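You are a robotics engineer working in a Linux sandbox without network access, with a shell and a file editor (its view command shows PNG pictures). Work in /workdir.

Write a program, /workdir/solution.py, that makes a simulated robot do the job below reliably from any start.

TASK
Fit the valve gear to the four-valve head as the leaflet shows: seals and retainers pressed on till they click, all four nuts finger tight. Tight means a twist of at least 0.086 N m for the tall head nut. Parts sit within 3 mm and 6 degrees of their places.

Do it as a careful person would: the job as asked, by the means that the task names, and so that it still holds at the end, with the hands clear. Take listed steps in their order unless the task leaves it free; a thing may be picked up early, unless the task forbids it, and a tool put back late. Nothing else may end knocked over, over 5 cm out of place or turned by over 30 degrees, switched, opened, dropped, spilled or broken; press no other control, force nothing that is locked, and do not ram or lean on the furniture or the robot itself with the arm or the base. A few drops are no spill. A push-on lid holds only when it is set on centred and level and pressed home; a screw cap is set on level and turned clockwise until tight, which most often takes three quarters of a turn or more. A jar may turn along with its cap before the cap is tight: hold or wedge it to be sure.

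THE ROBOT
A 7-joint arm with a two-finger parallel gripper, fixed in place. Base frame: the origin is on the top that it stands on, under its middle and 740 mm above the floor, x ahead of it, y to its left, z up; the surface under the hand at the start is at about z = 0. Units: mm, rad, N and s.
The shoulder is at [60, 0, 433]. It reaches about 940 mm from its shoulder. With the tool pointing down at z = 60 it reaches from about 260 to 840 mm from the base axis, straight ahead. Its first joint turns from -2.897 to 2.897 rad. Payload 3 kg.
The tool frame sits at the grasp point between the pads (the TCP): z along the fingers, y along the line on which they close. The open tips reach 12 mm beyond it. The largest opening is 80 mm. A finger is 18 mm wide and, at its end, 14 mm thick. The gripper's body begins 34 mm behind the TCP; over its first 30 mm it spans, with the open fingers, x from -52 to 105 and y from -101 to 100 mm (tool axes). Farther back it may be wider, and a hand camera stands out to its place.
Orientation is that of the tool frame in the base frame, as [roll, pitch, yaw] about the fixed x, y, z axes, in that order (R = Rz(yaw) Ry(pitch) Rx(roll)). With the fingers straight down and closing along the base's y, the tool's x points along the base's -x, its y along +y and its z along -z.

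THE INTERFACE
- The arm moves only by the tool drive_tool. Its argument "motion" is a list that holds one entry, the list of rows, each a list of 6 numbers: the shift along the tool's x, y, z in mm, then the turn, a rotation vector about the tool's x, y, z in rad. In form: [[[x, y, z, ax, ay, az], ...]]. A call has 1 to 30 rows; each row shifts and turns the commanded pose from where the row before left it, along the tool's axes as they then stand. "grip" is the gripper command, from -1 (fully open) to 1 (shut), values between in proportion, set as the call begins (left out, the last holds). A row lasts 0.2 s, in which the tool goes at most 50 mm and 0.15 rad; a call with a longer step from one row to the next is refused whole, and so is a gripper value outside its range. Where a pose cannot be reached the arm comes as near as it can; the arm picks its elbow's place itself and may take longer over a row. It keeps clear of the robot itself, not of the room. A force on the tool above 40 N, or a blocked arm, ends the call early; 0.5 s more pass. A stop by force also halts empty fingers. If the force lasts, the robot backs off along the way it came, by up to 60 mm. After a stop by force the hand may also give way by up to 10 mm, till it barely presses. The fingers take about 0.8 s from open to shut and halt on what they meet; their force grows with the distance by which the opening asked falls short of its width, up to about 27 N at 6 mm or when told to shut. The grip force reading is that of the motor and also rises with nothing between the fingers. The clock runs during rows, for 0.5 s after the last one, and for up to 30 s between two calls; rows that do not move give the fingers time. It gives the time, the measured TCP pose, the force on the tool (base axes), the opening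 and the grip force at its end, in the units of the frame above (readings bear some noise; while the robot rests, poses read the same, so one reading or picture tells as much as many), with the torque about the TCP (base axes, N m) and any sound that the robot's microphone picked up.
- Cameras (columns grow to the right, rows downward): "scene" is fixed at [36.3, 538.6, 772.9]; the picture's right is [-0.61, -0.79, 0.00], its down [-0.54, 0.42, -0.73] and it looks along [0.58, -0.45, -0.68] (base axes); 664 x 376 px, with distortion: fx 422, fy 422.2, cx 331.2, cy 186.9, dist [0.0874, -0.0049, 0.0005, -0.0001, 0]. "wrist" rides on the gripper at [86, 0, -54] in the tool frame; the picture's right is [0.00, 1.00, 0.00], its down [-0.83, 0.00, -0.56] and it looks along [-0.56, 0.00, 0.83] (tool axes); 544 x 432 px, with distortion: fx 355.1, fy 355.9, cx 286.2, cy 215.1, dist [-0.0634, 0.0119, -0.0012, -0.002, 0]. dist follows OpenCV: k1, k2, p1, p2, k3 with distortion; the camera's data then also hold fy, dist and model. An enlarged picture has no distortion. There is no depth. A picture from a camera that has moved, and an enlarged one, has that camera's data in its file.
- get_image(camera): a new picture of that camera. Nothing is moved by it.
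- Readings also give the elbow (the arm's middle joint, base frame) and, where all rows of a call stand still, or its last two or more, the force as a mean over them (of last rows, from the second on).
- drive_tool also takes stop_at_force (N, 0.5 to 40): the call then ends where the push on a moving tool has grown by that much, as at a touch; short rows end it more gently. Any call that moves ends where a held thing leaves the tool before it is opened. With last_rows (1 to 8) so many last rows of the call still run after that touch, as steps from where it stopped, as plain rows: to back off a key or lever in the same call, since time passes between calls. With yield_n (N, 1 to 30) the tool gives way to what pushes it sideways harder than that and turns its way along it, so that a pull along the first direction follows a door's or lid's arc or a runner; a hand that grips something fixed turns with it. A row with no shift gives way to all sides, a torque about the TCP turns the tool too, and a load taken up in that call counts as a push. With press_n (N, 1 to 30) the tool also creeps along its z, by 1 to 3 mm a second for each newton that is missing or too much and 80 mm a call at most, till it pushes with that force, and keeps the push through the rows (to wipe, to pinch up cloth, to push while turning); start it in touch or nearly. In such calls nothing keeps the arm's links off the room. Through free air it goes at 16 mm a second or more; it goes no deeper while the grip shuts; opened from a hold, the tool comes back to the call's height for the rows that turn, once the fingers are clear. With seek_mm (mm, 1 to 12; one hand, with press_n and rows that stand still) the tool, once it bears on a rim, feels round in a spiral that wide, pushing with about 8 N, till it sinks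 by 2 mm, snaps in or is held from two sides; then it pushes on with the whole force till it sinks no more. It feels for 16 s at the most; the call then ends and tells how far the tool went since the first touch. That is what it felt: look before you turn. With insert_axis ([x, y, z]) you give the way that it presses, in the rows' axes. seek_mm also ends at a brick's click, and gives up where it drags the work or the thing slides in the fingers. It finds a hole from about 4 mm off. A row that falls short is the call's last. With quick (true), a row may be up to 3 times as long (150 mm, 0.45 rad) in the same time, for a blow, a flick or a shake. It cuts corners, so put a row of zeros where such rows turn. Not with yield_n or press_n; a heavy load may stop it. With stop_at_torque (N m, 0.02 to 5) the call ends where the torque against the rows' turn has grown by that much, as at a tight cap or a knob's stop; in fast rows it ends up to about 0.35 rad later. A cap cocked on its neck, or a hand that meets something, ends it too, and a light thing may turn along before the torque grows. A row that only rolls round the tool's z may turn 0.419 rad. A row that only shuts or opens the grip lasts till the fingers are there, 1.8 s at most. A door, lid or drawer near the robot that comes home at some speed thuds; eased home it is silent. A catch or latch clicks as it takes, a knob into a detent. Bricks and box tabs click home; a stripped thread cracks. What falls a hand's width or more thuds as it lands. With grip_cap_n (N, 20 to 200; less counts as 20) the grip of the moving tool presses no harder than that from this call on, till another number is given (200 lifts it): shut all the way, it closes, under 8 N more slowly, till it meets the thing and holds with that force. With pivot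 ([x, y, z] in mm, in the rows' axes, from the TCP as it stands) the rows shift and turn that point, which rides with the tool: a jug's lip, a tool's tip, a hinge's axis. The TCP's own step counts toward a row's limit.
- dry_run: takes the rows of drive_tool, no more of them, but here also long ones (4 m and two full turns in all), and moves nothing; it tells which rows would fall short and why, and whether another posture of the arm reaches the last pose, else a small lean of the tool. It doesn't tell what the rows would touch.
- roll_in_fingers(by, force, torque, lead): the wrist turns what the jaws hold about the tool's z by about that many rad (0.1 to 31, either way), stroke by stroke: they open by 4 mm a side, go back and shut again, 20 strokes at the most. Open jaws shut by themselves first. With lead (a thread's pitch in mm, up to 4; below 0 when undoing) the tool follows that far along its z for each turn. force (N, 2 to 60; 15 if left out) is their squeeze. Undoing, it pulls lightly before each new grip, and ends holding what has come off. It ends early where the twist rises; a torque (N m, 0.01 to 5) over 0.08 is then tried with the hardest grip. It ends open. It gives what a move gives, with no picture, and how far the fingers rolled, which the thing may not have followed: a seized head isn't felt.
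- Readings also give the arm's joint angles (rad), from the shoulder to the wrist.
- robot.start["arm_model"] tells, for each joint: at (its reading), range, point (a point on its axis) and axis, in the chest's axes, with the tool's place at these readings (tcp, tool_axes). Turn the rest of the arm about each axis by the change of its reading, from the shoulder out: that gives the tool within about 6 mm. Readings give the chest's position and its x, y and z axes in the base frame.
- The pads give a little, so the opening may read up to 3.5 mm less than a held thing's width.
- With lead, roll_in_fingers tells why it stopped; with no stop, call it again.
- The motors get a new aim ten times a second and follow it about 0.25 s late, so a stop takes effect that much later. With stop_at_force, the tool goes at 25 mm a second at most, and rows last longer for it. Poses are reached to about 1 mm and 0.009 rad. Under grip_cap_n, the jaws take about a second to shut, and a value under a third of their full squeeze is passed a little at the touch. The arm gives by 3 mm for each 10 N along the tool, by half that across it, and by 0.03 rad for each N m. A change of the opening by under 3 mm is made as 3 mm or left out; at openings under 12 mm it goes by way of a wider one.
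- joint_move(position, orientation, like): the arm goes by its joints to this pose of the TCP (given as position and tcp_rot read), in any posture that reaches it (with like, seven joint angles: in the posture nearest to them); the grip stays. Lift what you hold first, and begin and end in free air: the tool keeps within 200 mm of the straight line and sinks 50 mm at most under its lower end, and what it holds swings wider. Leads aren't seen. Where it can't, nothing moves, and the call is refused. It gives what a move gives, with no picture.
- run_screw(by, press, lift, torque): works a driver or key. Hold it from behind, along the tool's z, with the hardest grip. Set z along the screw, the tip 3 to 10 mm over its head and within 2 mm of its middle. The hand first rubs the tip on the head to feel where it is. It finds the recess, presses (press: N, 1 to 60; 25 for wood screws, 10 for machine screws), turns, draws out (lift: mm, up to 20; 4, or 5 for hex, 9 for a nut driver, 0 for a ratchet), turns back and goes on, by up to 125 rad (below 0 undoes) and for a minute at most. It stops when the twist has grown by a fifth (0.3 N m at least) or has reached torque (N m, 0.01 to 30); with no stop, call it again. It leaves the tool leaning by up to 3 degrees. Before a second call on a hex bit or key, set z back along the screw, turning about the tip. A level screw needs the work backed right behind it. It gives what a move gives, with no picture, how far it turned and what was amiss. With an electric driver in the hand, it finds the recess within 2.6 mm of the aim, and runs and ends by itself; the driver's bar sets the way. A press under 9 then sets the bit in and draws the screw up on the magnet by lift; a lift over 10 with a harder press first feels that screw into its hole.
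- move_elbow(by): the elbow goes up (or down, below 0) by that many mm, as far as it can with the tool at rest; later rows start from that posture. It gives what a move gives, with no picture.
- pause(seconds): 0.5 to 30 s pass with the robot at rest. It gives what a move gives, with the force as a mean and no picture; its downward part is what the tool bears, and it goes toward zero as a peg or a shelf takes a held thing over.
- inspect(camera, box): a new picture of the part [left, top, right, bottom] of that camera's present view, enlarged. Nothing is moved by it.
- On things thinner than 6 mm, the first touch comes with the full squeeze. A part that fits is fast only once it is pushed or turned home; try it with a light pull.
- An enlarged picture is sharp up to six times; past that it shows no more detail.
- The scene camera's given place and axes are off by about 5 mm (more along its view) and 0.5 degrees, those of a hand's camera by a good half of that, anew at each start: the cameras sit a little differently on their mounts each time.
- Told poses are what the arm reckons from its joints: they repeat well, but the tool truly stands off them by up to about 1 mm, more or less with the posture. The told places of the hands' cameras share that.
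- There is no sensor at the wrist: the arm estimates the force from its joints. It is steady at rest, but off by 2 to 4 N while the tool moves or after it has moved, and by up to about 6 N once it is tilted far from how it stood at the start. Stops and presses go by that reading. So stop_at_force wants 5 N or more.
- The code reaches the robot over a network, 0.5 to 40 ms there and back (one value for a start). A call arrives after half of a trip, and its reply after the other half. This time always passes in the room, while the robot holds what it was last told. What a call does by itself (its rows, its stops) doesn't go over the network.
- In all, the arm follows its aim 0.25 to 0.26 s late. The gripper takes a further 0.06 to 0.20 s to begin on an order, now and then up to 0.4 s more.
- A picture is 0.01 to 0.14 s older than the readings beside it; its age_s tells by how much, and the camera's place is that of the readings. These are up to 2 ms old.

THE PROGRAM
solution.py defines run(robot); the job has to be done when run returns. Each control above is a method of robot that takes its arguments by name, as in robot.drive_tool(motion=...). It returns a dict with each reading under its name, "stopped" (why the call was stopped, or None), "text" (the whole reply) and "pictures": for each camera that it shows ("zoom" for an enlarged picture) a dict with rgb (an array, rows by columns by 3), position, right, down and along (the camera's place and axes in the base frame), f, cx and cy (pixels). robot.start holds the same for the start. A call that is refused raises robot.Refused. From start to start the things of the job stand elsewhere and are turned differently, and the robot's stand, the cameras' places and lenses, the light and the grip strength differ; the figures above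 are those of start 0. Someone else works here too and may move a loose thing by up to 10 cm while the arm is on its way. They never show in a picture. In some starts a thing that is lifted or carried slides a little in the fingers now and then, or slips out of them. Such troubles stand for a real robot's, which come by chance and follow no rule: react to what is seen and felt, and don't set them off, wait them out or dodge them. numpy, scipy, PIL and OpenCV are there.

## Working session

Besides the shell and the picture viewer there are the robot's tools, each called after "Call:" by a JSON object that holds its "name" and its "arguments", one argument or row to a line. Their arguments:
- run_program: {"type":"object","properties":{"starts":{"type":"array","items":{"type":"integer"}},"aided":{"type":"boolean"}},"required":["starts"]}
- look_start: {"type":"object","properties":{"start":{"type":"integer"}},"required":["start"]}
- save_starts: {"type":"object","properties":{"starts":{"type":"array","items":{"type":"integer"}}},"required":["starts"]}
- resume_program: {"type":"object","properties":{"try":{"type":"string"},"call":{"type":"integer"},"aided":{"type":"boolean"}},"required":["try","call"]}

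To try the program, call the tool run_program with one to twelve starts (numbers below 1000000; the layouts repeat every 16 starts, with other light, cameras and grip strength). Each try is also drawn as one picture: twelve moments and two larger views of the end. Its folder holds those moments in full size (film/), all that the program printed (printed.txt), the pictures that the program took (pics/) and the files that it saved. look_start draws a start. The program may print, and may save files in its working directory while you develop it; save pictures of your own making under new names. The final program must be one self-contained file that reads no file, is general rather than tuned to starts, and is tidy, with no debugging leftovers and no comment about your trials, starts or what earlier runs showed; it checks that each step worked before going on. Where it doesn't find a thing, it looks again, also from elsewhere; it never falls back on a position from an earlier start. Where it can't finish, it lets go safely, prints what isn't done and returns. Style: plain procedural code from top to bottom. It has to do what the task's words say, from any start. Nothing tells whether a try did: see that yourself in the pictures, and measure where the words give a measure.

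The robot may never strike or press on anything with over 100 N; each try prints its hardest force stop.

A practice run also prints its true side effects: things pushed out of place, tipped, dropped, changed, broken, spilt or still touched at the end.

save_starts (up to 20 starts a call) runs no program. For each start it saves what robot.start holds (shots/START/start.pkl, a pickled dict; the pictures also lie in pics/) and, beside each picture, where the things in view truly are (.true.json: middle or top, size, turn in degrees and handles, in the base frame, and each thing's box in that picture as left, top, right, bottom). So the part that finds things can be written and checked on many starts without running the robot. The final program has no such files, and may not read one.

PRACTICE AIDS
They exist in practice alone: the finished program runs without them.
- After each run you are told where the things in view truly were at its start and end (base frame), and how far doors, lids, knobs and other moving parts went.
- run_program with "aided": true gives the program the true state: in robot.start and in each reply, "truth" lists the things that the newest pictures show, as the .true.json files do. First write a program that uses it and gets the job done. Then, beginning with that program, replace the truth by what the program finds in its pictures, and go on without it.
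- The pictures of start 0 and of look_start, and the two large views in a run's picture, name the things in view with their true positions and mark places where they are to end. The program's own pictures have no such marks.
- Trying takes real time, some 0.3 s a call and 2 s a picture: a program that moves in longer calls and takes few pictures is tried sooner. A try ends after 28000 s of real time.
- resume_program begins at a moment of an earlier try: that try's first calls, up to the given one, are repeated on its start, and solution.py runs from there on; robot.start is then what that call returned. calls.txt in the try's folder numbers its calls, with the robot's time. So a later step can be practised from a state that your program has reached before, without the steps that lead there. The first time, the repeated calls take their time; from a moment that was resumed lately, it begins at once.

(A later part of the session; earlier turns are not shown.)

```bash
cd /workdir; cat src/70_fit.py
```

```text
# ---------------------------------------------------------------- fitting parts to the head

SEATS = ([(kind, shift(*at, z)) for kind, z in (('seal', 82.2), ('spring', 83.3), ('retainer', 104)) for at in STEMS]
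         + [('camshaft', shift(z=BEARING_TOP))] + [('dowel', shift(*at, 92)) for at in STUDS[:2]]
         + [('carrier', shift(z=BEARING_TOP))] + [('nut', shift(*at, 120)) for at in STUDS])
# The heights over its seat of a part just before it meets the head, and of the part where the fingers let go of it.
ENTRY = dict(seal=(37, 24), spring=(46, 0), retainer=(14, 0.7), camshaft=(24, 0), dowel=(39, 11.3), carrier=(34.5, 0),
             nut=(11, 7.9))
# For a push with the finger tips: their gap, the height of the part's top over its origin, and how far the arm may give.
PUSH = dict(seal=(7, 6, 19), spring=(15, 17, 0), retainer=(8, 6, 19), dowel=(15.5, 8.2, 13), carrier=(8, 40, 10))
RELEASE = dict(seal=20, spring=30, retainer=20, camshaft=34, dowel=15.5, carrier=24, nut=19)  # openings that fit in the head
CLICKS = ('seal', 'retainer')
FLAT = np.pi / 3
NUT_GRIP = 134.5  # the tool's height in the head's frame while it turns a nut
TIGHT = (0.15, 0.12)  # the twist asked of a nut in N m, at first and at the least


def locate_head():
    """Bring the head's pose up to date from where the camera is; it has some play on its board."""
    pic = photo(apply(S['head'], (0, 0, 85)), 190)
    pic['screens'] += fitted_shapes()
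    if S['held']:
        pic['screens'] += shapes(S['held']['kind'], pic['tool'] @ S['held']['G'])
    for radius, turns in ((4, (0,)), (30, (-0.08, -0.04, 0, 0.04, 0.08))):
        guesses = [pose((*S['head'][:2, 3], HEAD_LIFT)) @ spin('z', bearing(S['head']) + a) for a in turns]
        _, share, T = search(MODELS['head'], guesses, [pic], radius, [1.5, 1, 0.6, 0.4, 0.3, 0.3], keep=2,
                             freedom=(3, 3, 0.01, 1e-5, 1e-5, 0.01))
        log('  head', round(share, 2), vec(inverse(S['head']) @ T)[[0, 1, 5]]); save('head_%d' % (share * 100), pic, [(MODELS['head'], T)])  #D
        if share > 0.55:
            S['head'] = T
            if apart(T, S['board']) > 4 or askew(T, S['board']) > 0.04:
                S['board'] = shift(z=-HEAD_LIFT) @ T
            return True
    return False


def steady():
    """Look at how the part sits in the fingers. False if it has slid or can't be made out."""
    held = S['held']
    kind, G, M = held['kind'], held['G'], MODELS[held['kind']]
    pic = photo(middle(kind, S['tool'] @ G), 50 if kind in SMALL else 135)
    tool, squash, fits = pic['tool'], np.diag([1, 0.73 if kind == 'seal' else 1, 1, 1]), []
    for z in (0, -2.5, 2.5, 5):
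        T = fit(M, tool @ shift(z=z) @ squash @ G, [pic], [1.5] + FINE, (0.7, 0.5, 0.7, 0.02, 0.08, 0.02), tool[:3, :3])
        fits.append((np.divide(*agreement(M, T, [pic])) - 0.05 * (z != 0), inverse(tool) @ T))
    share, seen = max(fits, key=lambda c: c[0])
    save('in_%s_%d' % (kind, share * 100), pic, [(M, tool @ seen)])  #D
    seen = pose(seen[:3, 3], twist(rotvec((inverse(squash) @ seen)[:3, :3])))
    log('  inhand', round(share, 2), (seen - G)[:3, 3], np.degrees(rotvec(seen[:3, :3] @ G[:3, :3].T)))  #D
    if share < SURE[kind] - 0.05:
        return False
    held['G'] = seen
    axis = 1 if kind == 'camshaft' else 2
    if apart(seen, G) > (1.5 if kind in SMALL else 3) or angle(seen[:3, axis], G[:3, axis]) > 0.09:
        return False
    if kind in SMALL:
        held['G'] = pose(seen[:3, 3], G[:3, :3])
    return True


def lower(goal, force, beyond=2.5, near=1.7):
    """Go straight down to a tool pose, feeling round for the way in where it sticks. How high the tool ends over it."""
    held = S['held']
    for radius in (1.0, 1.8, 0):
        drive(shift(z=-beyond) @ goal, step=3, stop_at_force=force)
        left = S['tool'][2, 3] - goal[2, 3]
        log('  lower', round(left, 1), 'F', round(S['force'], 1), 'miss', (S['tool'] - goal)[:2, 3])  #D
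        if left < near or not radius or S['held'] is not held:
            return left
        here = shift(z=left - 3) @ goal
        drive(*[shift(x, y) @ here for x, y in circle(radius, n=8)], here)


def thread(goal):
    """Work the held seal gently onto its stem, which spreads the fingers. False if it stays on the tip."""
    for y in (0, 0.9, -0.9, 1.7, -1.7):
        if S['held'] and S['gap'] < 10.2 and settle(shift(z=36) @ goal @ shift(y=y)):
            lower(shift(z=30) @ goal @ shift(y=y), 10, 0)
            log('  thread', y, S['gap'])  #D
    return S['gap'] >= 10.2


def push_home(kind, seat):
    """Push on a part's top with the finger tips, till it clicks if it should. False if it isn't felt in its seat."""
    (gap, top, hardest), entry = PUSH[kind], ENTRY[kind][0]
    heading, point = np.arctan2(-S['aim'][0, 1], S['aim'][1, 1]), apply(seat, (0, 0, top + 12))
    for again in range(3):
        if again:
            jaws(RELEASE[kind])
            rise(point[2] + entry + 10)
            locate_head()
        goal = facing(apply(S['head'], point), heading)
        if kind == 'dowel':  # the hand leans outwards, as its inner finger would brush the camshaft and turn it
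            side = np.sign(goal[:2, 1] @ (goal - S['head'])[:2, 3])
            goal = goal @ shift(0, side * 3.9, 12) @ spin('x', side * 0.15) @ shift(0, -side * gap / 2, -12)
        settle(shift(z=entry if again else 6) @ goal, step=10, stop_at_force=10)
        jaws(gap)
        left = lower(goal, 9, 7, 3.8 if kind == 'dowel' else 1.7)
        for give in range(7, hardest + 1, 3):
            if not -3 < left < 5.5 or not drive(shift(z=-give) @ goal, step=3):
                break
            left = S['tool'][2, 3] - goal[2, 3]
            log('  press', give, round(left, 1), 'F', round(S['force'], 1))  #D
            if S['clicked'] if kind in CLICKS else left < 0.9:
                break
        if S['clicked'] if kind in CLICKS else -3 < left < 1.7:
            return True
        if again and left < -3:
            return False
    if kind in SMALL:
        S['jammed'] = left > 2.5
        S['doubts'] += [f'no click was heard from a {kind}'] * (kind in CLICKS and not S['jammed'])
    return kind in SMALL and not S['jammed']


def seen_in_seat(kind, seat, heights=(0,), turns=(0,)):
    """The pose in which a part shows at its seat, in the seat's frame, or None."""
    M, T = MODELS[kind], S['head'] @ seat
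    pic = screened(photo(middle(kind, T) + (0, 0, np.mean(heights)), 45 if kind in SMALL else 140), seat)
    freedom = (0.4, 0.4, 2, 0.005, 0.005, 0.2) if kind in SMALL else (1, 1, 3, 0.05, 0.05, 0.02)
    fits = [fit(M, T @ shift(z=z) @ spin('z', a), [pic], FINE, freedom, T[:3, :3]) for z in heights for a in turns]
    share, seen = max(((np.divide(*agreement(M, U, [pic])), U) for U in fits), key=lambda c: c[0])
    if kind == 'camshaft':
        _, share, seen = rolled(seen, [pic])
    log('  seen', round(share, 2), vec(inverse(T) @ seen)); save('seen_%s_%d' % (kind, share * 100), pic, [(M, seen)])  #D
    return inverse(T) @ seen if share > SURE[kind] else None


def turn_by_gear(seat, roll):
    """Turn the camshaft in its bearings, stroke by stroke, by the rim of its gear."""
    strokes = int(np.ceil(abs(roll) / 0.7))
    arcs = np.array([[seat @ spin('y', a) @ clasp((0, -63, 0), h, 0, 0, 8) for a in np.linspace(-roll, roll, 5) / strokes / 2]
                     for h in (90, 270)])
    arc = min(arcs, key=lambda arc: reachable(S['head'] @ arc)[1].max())
    if not (travel(shift(z=50) @ S['head'] @ arc[2], 44) and locate_head()):
        return
    arc = S['head'] @ arc
    if settle(shift(z=27) @ arc[2]) and settle(arc[2], step=3, stop_at_force=8):
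        for _ in range(strokes):
            turned = drive(arc[0], stop_at_force=15) and jaws(28) and drive(*arc[1:], stop_at_force=20)
            log('  gear', turned, S['gap'], round(S['force'], 1))  #D
            if not (jaws(44) and turned):
                break
        drive(arc[2])
    rise(arc[2, 2, 3] + 50, 10)


def lobes_up(seat):
    """Check that the camshaft lies in its bearings, and turn it till its lobes point up. False if it doesn't lie so."""
    for again in range(5):
        seen = seen_in_seat('camshaft', seat, (0, 4))
        if seen is None or np.linalg.norm(seen[:3, 3]) > 2 or angle(seen[:3, 1], (0, 1, 0)) > 0.06:
            return False
        roll = np.arctan2(seen[0, 2], seen[2, 2])
        if abs(roll) < (0.05 if again < 3 else 0.085):
            return True
        turn_by_gear(seat, -roll)
    return False


def check_camshaft():
    """Look at the lobes once more before the carrier covers them, and set them right if they have turned."""
    seat = dict(SEATS)['camshaft']
    for by in (0.3, 0, 0.6):
        if view((S['head'] @ seat)[:3, 3], 190, by=by) and locate_head() and lobes_up(seat):
            return
    S['doubts'].append("the camshaft's lobes may not point up")


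def nut_height(seat):
    seen = seen_in_seat('nut', seat, np.arange(0, 9, 1.3), np.radians((0, 15, 30, 45)))
    return None if seen is None else seen[2, 3]


def tighten(start):
    """Roll a nut on in short strokes from this tool pose till it has twice stood the twist. False if it doesn't."""
    stops, (torque, least) = 0, TIGHT
    for _ in range(50):
        reply = note(S['robot'].roll_in_fingers(by=1.04, force=15, torque=torque, lead=1.5))
        log('    roll', round(S['tool'][2, 3], 1), S['gap'], reply['fingers rolled'], reply['strokes'], torque, reply['stopped'])  #D
        S['aim'] = S['tool']
        if S['gap'] < 10:
            return False
        drive(start, turn=0.36)
        if reply['stopped'] and 'twist' in reply['stopped']:
            stops += 1
        elif reply['strokes'] > 1:  # the hardest grip went over the nut's corners
            torque = max(torque - 0.015, least)
        else:
            stops = 0
        if stops == 2:
            return True
    return False


def screw_down(seat):
    """Run the nut down its stud a flat at a time, in the sector that the carrier leaves to the fingers, and tighten it."""
    start, lowest = S['aim'], apply(S['head'], (0, 0, NUT_GRIP))[2]
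    drive(start @ spin('z', FLAT), turn=0.2)
    let_go(RELEASE['nut'])
    drive(start, turn=0.36)
    strokes, before = 8, 99
    for _ in range(8):
        for _ in range(strokes):
            start = shift(z=-min(0.25, start[2, 3] - lowest)) @ start
            drive(S['aim'], start @ spin('z', FLAT), turn=0.36, gap=0)
            gripped = S['gap'] > 10
            if not gripped or S['force'] > 12: log('    stroke', S['gap'], round(S['force'], 1))  #D
            drive(S['aim'], start, turn=0.36, gap=RELEASE['nut'])
            if not gripped:
                return False
        height = nut_height(seat)
        if height is None or height < 1.5 or height > before - 0.2:
            break
        strokes, before = int(np.clip((height - 0.8) / 0.3, 1, 12)), height
    done = tighten(start) and (nut_height(seat) or 0) < 2.5
    S['jammed'] = not done and S['gap'] > 10
    return done


def retighten(seat):
    """Try a nut once more, now that the others pull on the carrier too. False if it isn't felt to be tight."""
    H = clasp((0, 0, NUT_GRIP - seat[2, 3]), 0, 0, 0, 0)
    grip = approach('nut', seat, inverse(H))[1] @ H
    if not (travel(shift(z=30) @ S['head'] @ grip, RELEASE['nut']) and locate_head()):
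        return False
    start = S['head'] @ grip
    done = settle(shift(z=10) @ start) and drive(start, step=3, stop_at_force=8) and tighten(start)
    jaws(RELEASE['nut'])
    rise(start[2, 3] + 30, 10)
    return done


def insert(seat):
    """Bring the held part into its seat and check that it is there. False if it is still in the hand, or lost."""
    held = S['held']
    kind, lenient, (entry, release) = held['kind'], held['tries'] > 5, ENTRY[held['kind']]
    turned = approach(kind, seat, held['G'])[1]
    if not (steady() or lenient) or not travel(shift(z=entry + 20) @ S['head'] @ turned @ inverse(held['G'])):
        return False
    if not locate_head() or not (steady() or lenient):
        return False
    goal, S['clicked'] = S['head'] @ turned @ inverse(held['G']), False
    settle(shift(z=entry) @ goal)
    stuck = kind == 'seal' and not thread(goal)
    if S['held'] and not stuck:
        left = lower(shift(z=release) @ goal, 10, 0 if kind in ('seal', 'dowel') else 2.5)
        stuck = left > (2.5 if kind in ('nut', 'camshaft', 'carrier') else 5)
    if S['held'] and stuck:
        rise(goal[2, 3] + entry + 15, 5)
        return False
    if kind == 'nut':
        if not S['held']:
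            jaws(RELEASE[kind])
            drive(shift(z=release) @ goal, step=3, stop_at_force=8)
        done = screw_down(seat)
        jaws(RELEASE[kind])
    else:
        if S['held']:
            drive(shift(z=S['tool'][2, 3] - goal[2, 3]) @ goal)
        let_go(RELEASE[kind])
        done = kind in PUSH and (S['clicked'] and kind in CLICKS or push_home(kind, seat))
    rise(goal[2, 3] + entry + 20, 10)
    if kind == 'camshaft':
        done = lobes_up(seat)
    elif S['jammed'] and kind in PUSH:
        seen = seen_in_seat(kind, seat, (0, 3, 6))
        done = seen is not None and seen[2, 3] < 2.5
        S['jammed'] = not done
    S['lost'].pop(kind, None)
    if not done: log('  INSERT FAILED')  #D
    if not done and kind in SMALL:
        S['lost'][kind] = (S['head'] @ seat)[:3, 3]
    elif not done:
        add(kind, S['head'] @ seat, tries=held['tries'] + 1)
    return done


def neighbours(thing):
    others = sorted((other for other in S['things'] if other is not thing), key=lambda other: apart(other['T'], thing['T']))
    return [other for other in others[:4] if apart(other['T'], thing['T']) < 150]


def make_room(thing):
    """Free a part that no grip reaches: move the neighbour that is in the way, or else push the part itself."""
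    log('MAKE ROOM')  #D
    others, culprits = neighbours(thing), []
    for other in others:
        forget(other)
        if not culprits and plan(thing, None):
            culprits.append(other)
        S['things'].append(other)
    if any(take(other, None) for other in culprits) or not shove(thing) and any(take(other, None) for other in others):
        moved = set_down()
        if moved:
            examine(moved)


def fit_part(kind, seat):
    """Fetch a part of this kind, stand it the right way up if need be, and fit it."""
    thing = None
    for _ in range(25):
        while S['lost']:
            seek(*S['lost'].popitem())
        if not loose(kind):
            seek(kind)
        if not loose(kind):
            return False
        thing = thing or min(loose(kind), key=lambda t: t['tries'] - t['share'] + apart(t['T'], S['head']) / 1000
                             - 3 * (ground(t['T'][:3, 3]) > PLATE_TOP))
        if take(thing, seat):
            if S['held']['direct'] and insert(seat):
                S['fitted'].append((kind, seat))
                return True
            if S['jammed']:
                return False
            thing = set_down() if S['held'] else None
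            continue
        thing['tries'] += 1
        if len(thing['failed']) > 4:
            refute(thing)
        elif thing['blocked'] and all(other['blocked'] for other in loose(kind)):
            make_room(thing)
        elif len(thing['failed']) == 2:
            for other in neighbours(thing):
                examine(other)
        thing = None
    return False


def assemble():
    """Do the job. Why it can't be finished comes back, or None."""
    if not find_bench():
        return 'the head and its leaflet were not found'
    survey(list(COUNT))
    for kind in ('carrier', 'camshaft'):
        seek(kind)
    log('missing', {k: missing(k) for k in COUNT if missing(k)}); dump('survey')  #D
    for kind, seat in SEATS:
        log('=====', kind, seat[:3, 3])  #D
        if kind == 'carrier':
            check_camshaft()
        if not fit_part(kind, seat):
            return f'a {kind} ' + ('is jammed' if S['jammed'] else 'could not be fitted' if loose(kind) else 'was not found')
        dump('s%02d' % (len(S['fitted']) - 1))  #D
    for kind, seat in SEATS[-COUNT['nut']:]:
        log('===== retighten', seat[:3, 3])  #D
        if not (retighten(seat) or retighten(seat)):
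            S['doubts'].append('a nut could not be tried a second time')


def run(robot):
    begin(robot)
    try:
        trouble = assemble()
    except robot.Refused as refusal:
        trouble = f'the robot refused a call ({refusal})'
    if S['held']:
        set_down()
    rise(S['aim'][2, 3] + 60)
    jaws(80)
    left = [kind for kind, _ in SEATS[len(S['fitted']):]]
    if left:
        print(f'Stopped because {trouble}. Not fitted:', ', '.join(f'{left.count(k)} x {k}' for k in COUNT if k in left))
    else:
        print('The valve gear is fitted and all four nuts are tight.')
    for doubt in S['doubts']:
        print(f'Not certain: {doubt}.')
```

```bash
cd /workdir; cat src/30_robot.py src/40_scene.py src/45_ways.py
```

```text
# ---------------------------------------------------------------- the robot

def note(reply):
    """Keep the readings of a reply, and notice if the held part is gone."""
    S['tool'] = pose(reply['position'], Rotation.from_euler('xyz', reply['tcp_rot']).as_matrix())
    S['joints'], S['gap'] = np.array(reply['joint angles'], float), reply['finger_gap']
    S['force'] = np.linalg.norm(reply['force'])
    S['clicked'] |= any(word in str(reply.get('heard')) for word in ('snap', 'click'))
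    if reply['stopped'] or reply.get('heard'): brief(reply, '    !')  #D
    if S['held'] and S['gap'] < S['held']['empty']:
        S['lost'][S['held']['kind']] = (S['tool'] @ S['held']['G'])[:3, 3]
        log('SLIP', 'since', round(reply['t'] - S['lifted'], 1), 'at', apply(inverse(S['head']), S['lost'][S['held']['kind']]))  #D
        S['held'] = None
    S['t'] = reply['t']  #D
    return reply


def told_camera(picture):
    axes = np.c_[picture['right'], picture['down'], picture['along']]
    return pose(picture['position'], Rotation.from_matrix(axes).as_matrix())


def begin(robot):
    S.update(robot=robot, held=None, lost={}, clicked=False, jammed=False, things=[], fitted=[], used=[], refuted=[], doubts=[])
    start = note({'stopped': None, **robot.start})
    arm, chest = start['arm_model'], np.array(start['chest position'], float)
    S.update(aim=S['tool'], lens=start['pictures']['wrist'])
    S['mount'] = S['camera'] = inverse(S['tool']) @ told_camera(S['lens'])
    S['arm'] = dict(at=np.array(arm['at']), range=np.array(arm['range']), point=np.array(arm['point']) + chest,
                    axis=unit(np.array(arm['axis'], float)), tcp=np.array(arm['tcp']) + chest,
                    R=Rotation.from_matrix(np.array(arm['tool_axes']).T).as_matrix())


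def forward(Q):
    """For each set of joint angles: the tool's place and axes, and each joint's place and axis."""
    arm, Q = S['arm'], np.atleast_2d(Q)
    R, t, points, axes = np.tile(np.eye(3), (len(Q), 1, 1)), np.zeros((len(Q), 3)), [], []
    for j in range(7):
        points.append(R @ arm['point'][j] + t)
        axes.append(R @ arm['axis'][j])
        R = R @ twist(np.outer(Q[:, j] - arm['at'][j], arm['axis'][j]))
        t = points[-1] - R @ arm['point'][j]
    return R @ arm['tcp'] + t, R @ arm['R'], np.stack(points, 1), np.stack(axes, 1)


def postures(tools, Q=None, rounds=40):
    """Joint angles for each tool pose, and whether they reach it."""
    tools = np.reshape(tools, (-1, 4, 4))
    p, R = tools[:, :3, 3], tools[:, :3, :3]
    lo, hi = S['arm']['range'].T + [[0.08], [-0.08]]
    if Q is None:
        Q = np.tile([0, 0.5, 0, 2.1, 0, 0.7, 0], (len(p), 1))
        Q[:, 0] = np.arctan2(p[:, 1], p[:, 0] - 60)
        Q[:, 6] = (Q[:, 0] - np.arctan2(-R[:, 0, 1], R[:, 1, 1]) + 1.25 * np.pi) % (2 * np.pi) - 1.25 * np.pi
    Q = np.clip(np.broadcast_to(Q, (len(p), 7)), lo, hi)
    for _ in range(rounds):
        t, T, points, axes = forward(Q)
        e = np.c_[(p - t) / 300, rotvec(R @ T.transpose(0, 2, 1))]
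        J = np.concatenate([np.cross(axes, t[:, None] - points) / 300, axes], 2).transpose(0, 2, 1)
        J2 = J * (np.where((Q <= lo) | (Q >= hi), 0.05, 1) * [1, 1, 0.15, 1, 1, 1, 1])[:, None]
        J2 = J2.transpose(0, 2, 1)
        d = (J2 @ np.linalg.solve(J @ J2 + 3e-4 * np.eye(6), e[..., None]))[..., 0]
        Q = np.clip(Q + d / np.maximum(1, np.abs(d).max(1) / 0.35)[:, None], lo, hi)
    return Q, np.linalg.norm(e, axis=1) < 3e-3


def blend(A, B, share):
    return pose(A[:3, 3] + (B[:3, 3] - A[:3, 3]) * share, A[:3, :3] @ twist(rotvec(A[:3, :3].T @ B[:3, :3]) * share))


def drive(*goals, step=40.0, turn=0.14, gap=None, **options):
    """Move the tool straight through the goals. False if it was stopped."""
    way = [S['aim']]
    for goal in goals:
        start, n = way[-1], int(max(1, np.ceil(apart(way[-1], goal) / step), np.ceil(askew(way[-1], goal) / turn)))
        way += [blend(start, goal, k / n) for k in range(1, n + 1)]
    moves = [inverse(A) @ B for A, B in zip(way, way[1:])]
    rows = [[float(v) for v in (*D[:3, 3], *rotvec(D[:3, :3]))] for D in moves]
    if gap is not None:
        options['grip'] = float(1 - np.clip(gap, 0, 80) / 40)
    for i in range(0, len(rows), 30):
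        why = note(S['robot'].drive_tool(motion=[rows[i:i + 30]], **options))['stopped']
        if why:
            break
    S['aim'] = way[-1]
    if why and "row's line" in why:
        span = (way[-1] - way[0])[:3, 3]
        S['aim'] = blend(way[0], way[-1], (S['tool'] - way[0])[:3, 3] @ span / (span @ span + 1e-9))
    elif why or S['force'] < 4 and (apart(S['aim'], S['tool']) > 4 or askew(S['aim'], S['tool']) > 0.04):
        if not why: log('    resync', vec(inverse(S['aim']) @ S['tool']))  #D
        S['aim'] = S['tool']
    return not why


def settle(goal, **options):
    """Go to a pose exactly. The joints stick, so a miss is taken out by short nudges past the goal."""
    free = drive(goal, **options)
    for k in range(5):
        miss = (goal - S['tool'])[:3, 3]
        if not free or not 0.45 < np.linalg.norm(miss * (1, 1, 0.7)) < 4:
            break
        S['aim'] = blend(S['aim'], S['tool'], 0.25)
        nudge = pose(0.4 * miss + unit(miss) * (0.4 + 0.1 * k)) @ goal
        free = drive(nudge, nudge, goal)
    return free


def jaws(gap):
    return drive(S['aim'], gap=gap)


def rise(height, step=15, **options):
    """Go straight up, if the tool is lower than this."""
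    return S['aim'][2, 3] >= height or drive(pose((*S['aim'][:2, 3], height), S['aim'][:3, :3]), step=step, **options)


def swing(goal, joints):
    """Go to a pose by the joints, into the given posture."""
    orientation = Rotation.from_matrix(goal[:3, :3]).as_euler('xyz').tolist()
    try:
        why = note(S['robot'].joint_move(position=goal[:3, 3].tolist(), orientation=orientation, like=joints.tolist()))['stopped']
    except S['robot'].Refused:
        return False
    S['aim'] = S['tool'] if why else goal
    return not why


def hand_solids(gap):
    """The fingers and the hand's body, in the tool frame."""
    pad = [(-8.77, -5.4), (8.77, -5.4), (8.77, 9), (5.8, 12), (-5.8, 12), (-8.77, 9)]
    out = [block(-25, 25, -101, 101, -104, -34)]
    for s in (-1, 1):
        y = s * gap / 2
        out += [loft(*([(x, y + s * d, z) for x, z in pad] for d in (0, 14.3))),
                loft(*([(-10.5, y + s * a, z), (10.5, y + s * a, z), (10.5, y + s * b, z), (-10.5, y + s * b, z)]
                       for a, b, z in ((8, 15, -5.4), (11.6, 26.3, -23)))),
                block(-10.5, 10.5, y + s * 11.6, y + s * 26.3, -34, -23)]
    return [piece[1:] for piece in out]


def pixel(point):
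    """Where the hand camera's present view has this point, and its pixels per mm there."""
    lens, c = S['lens'], apply(inverse(S['tool'] @ S['camera']), point)
    xy = c[:2] / max(c[2], 1)
    r2 = min(xy @ xy, 1.5)
    xy = xy * (1 + lens['dist'][0] * r2 + lens['dist'][1] * r2 ** 2)
    return xy * (lens['f'], lens['fy']) + (lens['cx'], lens['cy']), lens['f'] / max(c[2], 1)


def enlarge(uv, zoom):
    """A picture of a part of the hand camera's view."""
    whole = np.array(S['lens']['rgb'].shape[1::-1], float)
    corner = np.clip(np.asarray(uv) - whole / zoom / 2, 0, whole - whole / zoom)
    reply = S['robot'].inspect(camera='wrist', box=[int(v) for v in (*corner, *(corner + whole / zoom))])
    picture = reply['pictures']['zoom']
    tool = told_camera(picture) @ inverse(S['mount'])
    return dict(rgb=picture['rgb'], f=picture['f'], c=np.array([picture['cx'], picture['cy']]), T=tool @ S['camera'],
                tool=tool, screens=placed(hand_solids(S['gap']), tool))


def photo(point, span):
    """A picture that covers about this many mm around the point."""
    uv, scale = pixel(point)
    return enlarge(uv, np.clip(S['lens']['rgb'].shape[0] / (span * scale), 1.02, 6))


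def calibrate():
    """Find where the hand camera truly sits, from its view of the open finger pads."""
    pics = [enlarge(pixel(apply(S['tool'], (0, s * 44, 0)))[0], 3.6) for s in (-1, 1)]
    pics = [{**pic, 'T': S['camera'], 'screens': []} for pic in pics]
    _, share, T = search(pads_model(80), [shift(z=z) for z in np.arange(-9, 10, 1.5)], pics, 12,
                         [1.5, 1, 0.7, 0.4, 0.25, 0.15, 0.15], keep=13, density=4, freedom=(5, 5, 5, 0.02, 0.02, 0.02))
    if share > 0.6:
        S['camera'] = pose((-0.2, 0.15, 0.25), twist((-0.0011, -0.0012, -0.0025))) @ inverse(T) @ S['camera']
    return share > 0.6


def viewpoint(target, heading, tilt, distance):
    """The tool pose from which the camera looks at the target from that far."""
    T = facing(target, heading, tilt)
    return T @ pose(-S['camera'][:3, 3] - S['camera'][:3, 2] * distance)


# ---------------------------------------------------------------- finding the board, the head and the leaflet

def straightened(picture):
    """A whole picture of a camera, without its lens's distortion."""
    K = np.array([[picture['f'], 0, picture['cx']], [0, picture['f'], picture['cy']], [0, 0, 1]])
    lens = K.copy()
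    lens[1, 1] = picture['fy']
    return dict(rgb=cv2.undistort(picture['rgb'], lens, np.array(picture['dist']), None, K), f=picture['f'], c=K[:2, 2],
                T=told_camera(picture), screens=[])


def colours(pic, P):
    """The picture's log colours at a grid of points, and which of the points it shows."""
    uv, depth = project(pic, P.reshape(-1, 3))
    rgb = sample(pic['rgb'], np.clip(uv, -9, 9999).reshape(*P.shape[:2], 2))
    seen = np.all((uv > 0) & (uv < np.array(pic['rgb'].shape[1::-1]) - 1), 1) & (depth > 50)
    return np.log(rgb.astype(np.float32) + 8), seen.reshape(P.shape[:2]) & rgb.any(2)


def spot_board(pics):
    """The rough pose of the wooden board with the head's red plate in its middle, up to half a turn."""
    xs, ys = np.arange(-300, 1100, 5.0), np.arange(-1000, 1000, 5.0)
    P = np.dstack([*np.meshgrid(xs, ys), np.full((len(ys), len(xs)), 14.0)])
    wood, red, count = np.zeros((3, len(ys), len(xs)), np.float32)
    for pic in pics:
        L, seen = colours(pic, P)
        if seen.any():
            L = cv2.GaussianBlur(L, (3, 3), 0)
            warm, yellow = ((d - np.median(d[seen])) for d in (L[..., 0] - L[..., 1], L[..., 1] - L[..., 2]))
            wood += seen * np.where((yellow > 0.12) & (warm > 0.03) & (warm < 0.35), 1, -0.5)
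            red += seen * (warm > 0.25) * (yellow < 0.12)
            count += seen
    X, Y = np.meshgrid(*[np.arange(-90, 91) * 5.0] * 2)
    found = []
    for a in np.radians(np.arange(0, 180, 2.5)):
        u, v = np.abs(X * np.cos(a) + Y * np.sin(a)), np.abs(Y * np.cos(a) - X * np.sin(a))
        plate, board, border = (u < 90) & (v < 90), (u < 355) & (v < 143), (u < 385) & (v < 173)
        worth = sum(cv2.filter2D(m / np.maximum(count, 1), -1, k.astype(np.float32), borderType=cv2.BORDER_CONSTANT)
                    for m, k in ((wood, 2.0 * board - border - plate), (red, 3.0 * plate)))
        _, best, _, (i, j) = cv2.minMaxLoc(worth)
        found.append((best, shift(xs[i], ys[j], HEAD_LIFT) @ spin('z', a)))
    return max(found, key=lambda c: c[0])[1]


def match_head(rough, pic):
    """The head's pose, turned so that x points to its dark port, or None."""
    _, share, T = search(MODELS['head'], [rough @ spin('z', a) for a in (-0.08, 0, 0.08)], [pic], 45,
                         [2, 1.5, 1, 0.6, 0.4, 0.3], keep=3, density=1.5, freedom=(20, 20, 0.3, 0.001, 0.001, 0.2))
    port = np.array([[(x, y, 44 + np.sqrt(15 ** 2 - y ** 2)) for x in (66, 67.5, 69)] for y in range(-8, 9, 2)])
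    dark, bright = (np.median(colours(pic, apply(T, port * (s, 1, 1)))[0]) for s in (1, -1))
    if share < 0.55 or abs(bright - dark) < 0.2:
        return None
    return T if dark < bright else T @ spin('z', np.pi)


def match_leaflet(pics):
    """The leaflet's pose behind the board, or None."""
    M, fits = MODELS['leaflet'], []
    guesses = [S['board'] @ shift(x, 220) @ spin('z', a) for x in (-120, 0, 120) for a in np.arange(-0.35, 0.36, 0.05)]
    for pic in pics:
        T = search(M, guesses, [pic], 90, [8, 6, 4], keep=4, density=0.35, freedom=(30, 30, 0.01, 1e-4, 1e-4, 0.1))[2]
        for d in (-8, -4, 0, 4, 8):
            fits.append(fit(M, T @ shift(y=d), pics, [6, 4, 2, 1], (20, 20, 0.01, 1e-4, 1e-4, 0.05)))
    found, total, T = max(((*agreement(M, T, pics, 1.0), T) for T in fits), key=lambda c: c[0] - 0.3 * c[1])
    return T if found > 0.35 * total + 50 else None


# ---------------------------------------------------------------- keeping clear

def shapes(kind, T):
    return placed(MODELS[kind]['solids'], T)


def fitted_shapes(but=None):
    return [solid for kind, seat in S['fitted'] if seat is not but for solid in shapes(kind, S['head'] @ seat)]


def loose_shapes(but=None):
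    return [solid for thing in S['things'] if thing is not but for solid in shapes(thing['kind'], thing['T'])]


def fixtures(but=None):
    """The solids of all that stands higher than the board and stays where it is."""
    return shapes('head', S['head']) + placed(RIM, S['head']) + shapes('leaflet', S['leaflet']) + STAND + fitted_shapes(but)


def obstacles(but=None):
    """All known solids, but for one loose thing or the part in one seat."""
    return fixtures(but) + shapes('board', S['board']) + loose_shapes(but)


def relief(solids, centre, half, cell, wider, higher):
    """A height map of the table with the solids on it, each made wider and higher by a margin."""
    n = int(half / cell)
    corner = np.asarray(centre[:2]) - n * cell
    heights = np.full((2 * n + 1,) * 2, higher, np.float32)
    for planes, corners in solids:
        lo = np.maximum((corners.min(0)[:2] - 1.5 * wider - corner) / cell, 0).astype(int)
        hi = np.minimum((corners.max(0)[:2] + 1.5 * wider - corner) / cell + 2, 2 * n + 1).astype(int)
        if np.all(hi > lo):
            nx, ny, nz, d = planes.T
            x, y = (corner[k] + cell * np.arange(lo[k], hi[k]) for k in (0, 1))
            room = d + wider * np.hypot(nx, ny) + higher * np.abs(nz) - x[:, None, None] * nx - y[:, None] * ny
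            up = nz > -1e-4
            top, bottom = (room[..., up] / np.maximum(nz[up], 1e-4)).min(2), (room[..., ~up] / nz[~up]).max(2)
            patch = heights[lo[0]:hi[0], lo[1]:hi[1]]
            np.maximum(patch, np.where(top > bottom, top, -99), out=patch, casting='unsafe')
    return heights, corner, cell


def above(chart, P):
    heights, corner, cell = chart
    i = np.clip((P[..., :2] - corner) / cell + 0.5, 0, len(heights) - 1).astype(np.int16)
    return P[..., 2] - heights[i[..., 0], i[..., 1]]


def headroom(chart, tools, points):
    """How high each tool pose keeps these points of the tool over a height map."""
    chunks = [tools[i:i + 100] for i in range(0, len(tools), 100)]
    return np.concatenate([above(chart, points @ T[:, :3, :3].transpose(0, 2, 1) + T[:, None, :3, 3]).min(1) for T in chunks] + [[]])


def surface(solids, spacing):
    """Points all over the solids' surfaces."""
    out = []
    for planes, corners in solids:
        axes = [np.linspace(a, b, int((b - a) / spacing) + 2) for a, b in zip(corners.min(0), corners.max(0))]
        grid = np.stack(np.meshgrid(*axes), -1).reshape(-1, 3)
        depth = (grid @ planes[:, :3].T - planes[:, 3]).max(1)
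        out += [grid[(depth < 1e-6) & (depth > -0.6 * spacing)], corners]
    return np.concatenate(out)


def hand_points(gap, spacing):
    """The fingers, the hand's body, its camera and the wrist as points in the tool frame."""
    camera = [(25, -46), (74, -60), (100, -47), (115, -70), (92, -89), (25, -89)]
    bulk = [block(-24, 24, -104, 104, -50, -32), block(-34, 34, -104, 104, -108, -50), block(-55, -24, -20, 20, -88, -44.5),
            loft(*([(x, y, z) for x, z in camera[1:5]] for y in (-18, 18))), block(24, 90, -18, 18, -92, -58),
            block(-52, 52, -90, 52, -150, -108)]
    return np.r_[surface(hand_solids(gap)[1:], spacing), surface([piece[1:] for piece in bulk], 4 + 1.5 * spacing)]


def reachable(tools):
    """Joint angles for the tool poses, and a price for each: low for an easy posture, endless where there is none."""
    Q, ok = postures(tools)
    _, _, joints, _ = forward(Q)
    arm = np.stack([joints[:, 6], joints[:, 5]] + [joints[:, 5] * k + joints[:, 3] * (1 - k) for k in (0.8, 0.6, 0.4)], 1)
    ok &= above(relief(shapes('leaflet', S['leaflet']) + STAND[:1], (300, 0), 1000, 20, 70, 70), arm).min(1) > 0
    lo, hi = S['arm']['range'].T
    room = np.minimum(Q - lo, hi - Q)
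    room[:, 3] = np.minimum(room[:, 3], Q[:, 3] - 0.62)
    price = (np.maximum(0.45 - room, 0) ** 2).sum(1) * 8 + 0.3 * np.abs(Q[:, 2]) + 0.1 * np.abs(Q[:, 4])
    return Q, np.where(ok & (room[:, 3] > 0), price, np.inf)


def travel(goal, gap=None):
    """Go to a pose, or to the nearest height above it, hopping over whatever is in the way. A part is carried low."""
    Q = postures(goal)[0][0]
    steps = int(max(np.abs(Q - S['joints']).max() / 0.08, apart(goal, S['aim']) / 20)) + 2
    share = np.linspace(0, 1, steps)[:, None]
    p, R, _, _ = forward(S['joints'] + share * (Q - S['joints']))
    p += (1 - share) * (S['aim'][:3, 3] - p[0]) + share * (goal[:3, 3] - p[-1])
    p[:, 2:] = (1 - share) * p[0, 2] + share * p[-1, 2]
    points, held = hand_points(80 if gap else S['gap'], 7), S['held']
    if held:
        points = np.r_[points, surface(shapes(held['kind'], held['G']), 7)]
        p[1:-1, 2] = min(p[0, 2], p[-1, 2])
    way = np.array([S['aim']] + [pose(*step) for step in zip(p[1:-1], R[1:-1])] + [goal])
    heights, corner, cell = relief(obstacles(), (p[0] + p[-1]) / 2, apart(way[0], goal) + 300, 4, 12, 10)
    unseen = 36 if any(kind == 'carrier' for kind, _ in S['fitted']) else 52  # the top of a part that has been moved
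    need = p[:, 2] + np.maximum(-headroom((np.maximum(heights, unseen), corner, cell), way, points), 0)
    steps_off = np.abs(np.arange(steps) - np.arange(steps)[:, None])
    way[:, 2, 3] = (need - 25 * np.maximum(steps_off - (need > p[:, 2]), 0)).max(1)
    if not (rise(way[0, 2, 3], 25) and drive(*way[1:], gap=gap)) or S['held'] is not held:
        return False
    short = apart(S['tool'], way[-1]) > 5 or askew(S['tool'], way[-1]) > 0.04
    if short or not held and way[-1, 2, 3] > 120 and np.abs(Q - S['joints']).max() > 0.6:
        log('    swing', short, S['joints'], Q)  #D
        over = shift(z=max(250 - way[-1, 2, 3], 0) * short) @ way[-1]
        if not (rise(over[2, 3]) and swing(over, postures(over, Q)[0][0]) and drive(way[-1])):
            return False
    S['aim'] = blend(S['aim'], S['tool'], 0.25)
    return S['held'] is held and apart(S['tool'], way[-1]) < 5 and askew(S['tool'], way[-1]) < 0.04


def vantage(target, distance, unlike=(0, 0, -1), by=0.0, headings=None):
    """An easy tool pose from which the camera has a free view of the target, so far off the given direction."""
    headings = np.radians(np.arange(0, 360, 15)) if headings is None else headings
    options = [(h, t, k) for h in headings for t in (-0.25, 0, 0.2, 0.4, 0.59, 0.8) for k in (1, 1.35)]
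    tools = np.array([viewpoint(target, h, t, distance * k) for h, t, k in options])
    cameras, solids = tools @ S['camera'], fixtures()
    Q, price = reachable(tools)
    price += [3 * abs(angle(C[:3, 2], unlike) - by) + 3 * (k - 1) for C, (_, _, k) in zip(cameras, options)]
    price += 0.25 * np.abs(Q - S['joints']).max(1)
    price[headroom(relief(obstacles(), target, 500, 4, 15, 15), tools, hand_points(80, 7)) < 0] = np.inf
    around = np.asarray(target) + level(circle(12, n=6), 0)
    for i in np.argsort(price)[:60]:
        price[i] += hidden(around, cameras[i, :3, 3], [s for s in solids if (s[0][:, :3] @ target - s[0][:, 3]).max() > 14]).sum()
    return tools[price.argmin()] if np.isfinite(price.min()) else None


def view(target, distance, **wishes):
    """Bring the camera to where it sees the target."""
    goal = vantage(target, distance, **wishes)
    return goal is not None and travel(goal, None if S['held'] else 80)
```

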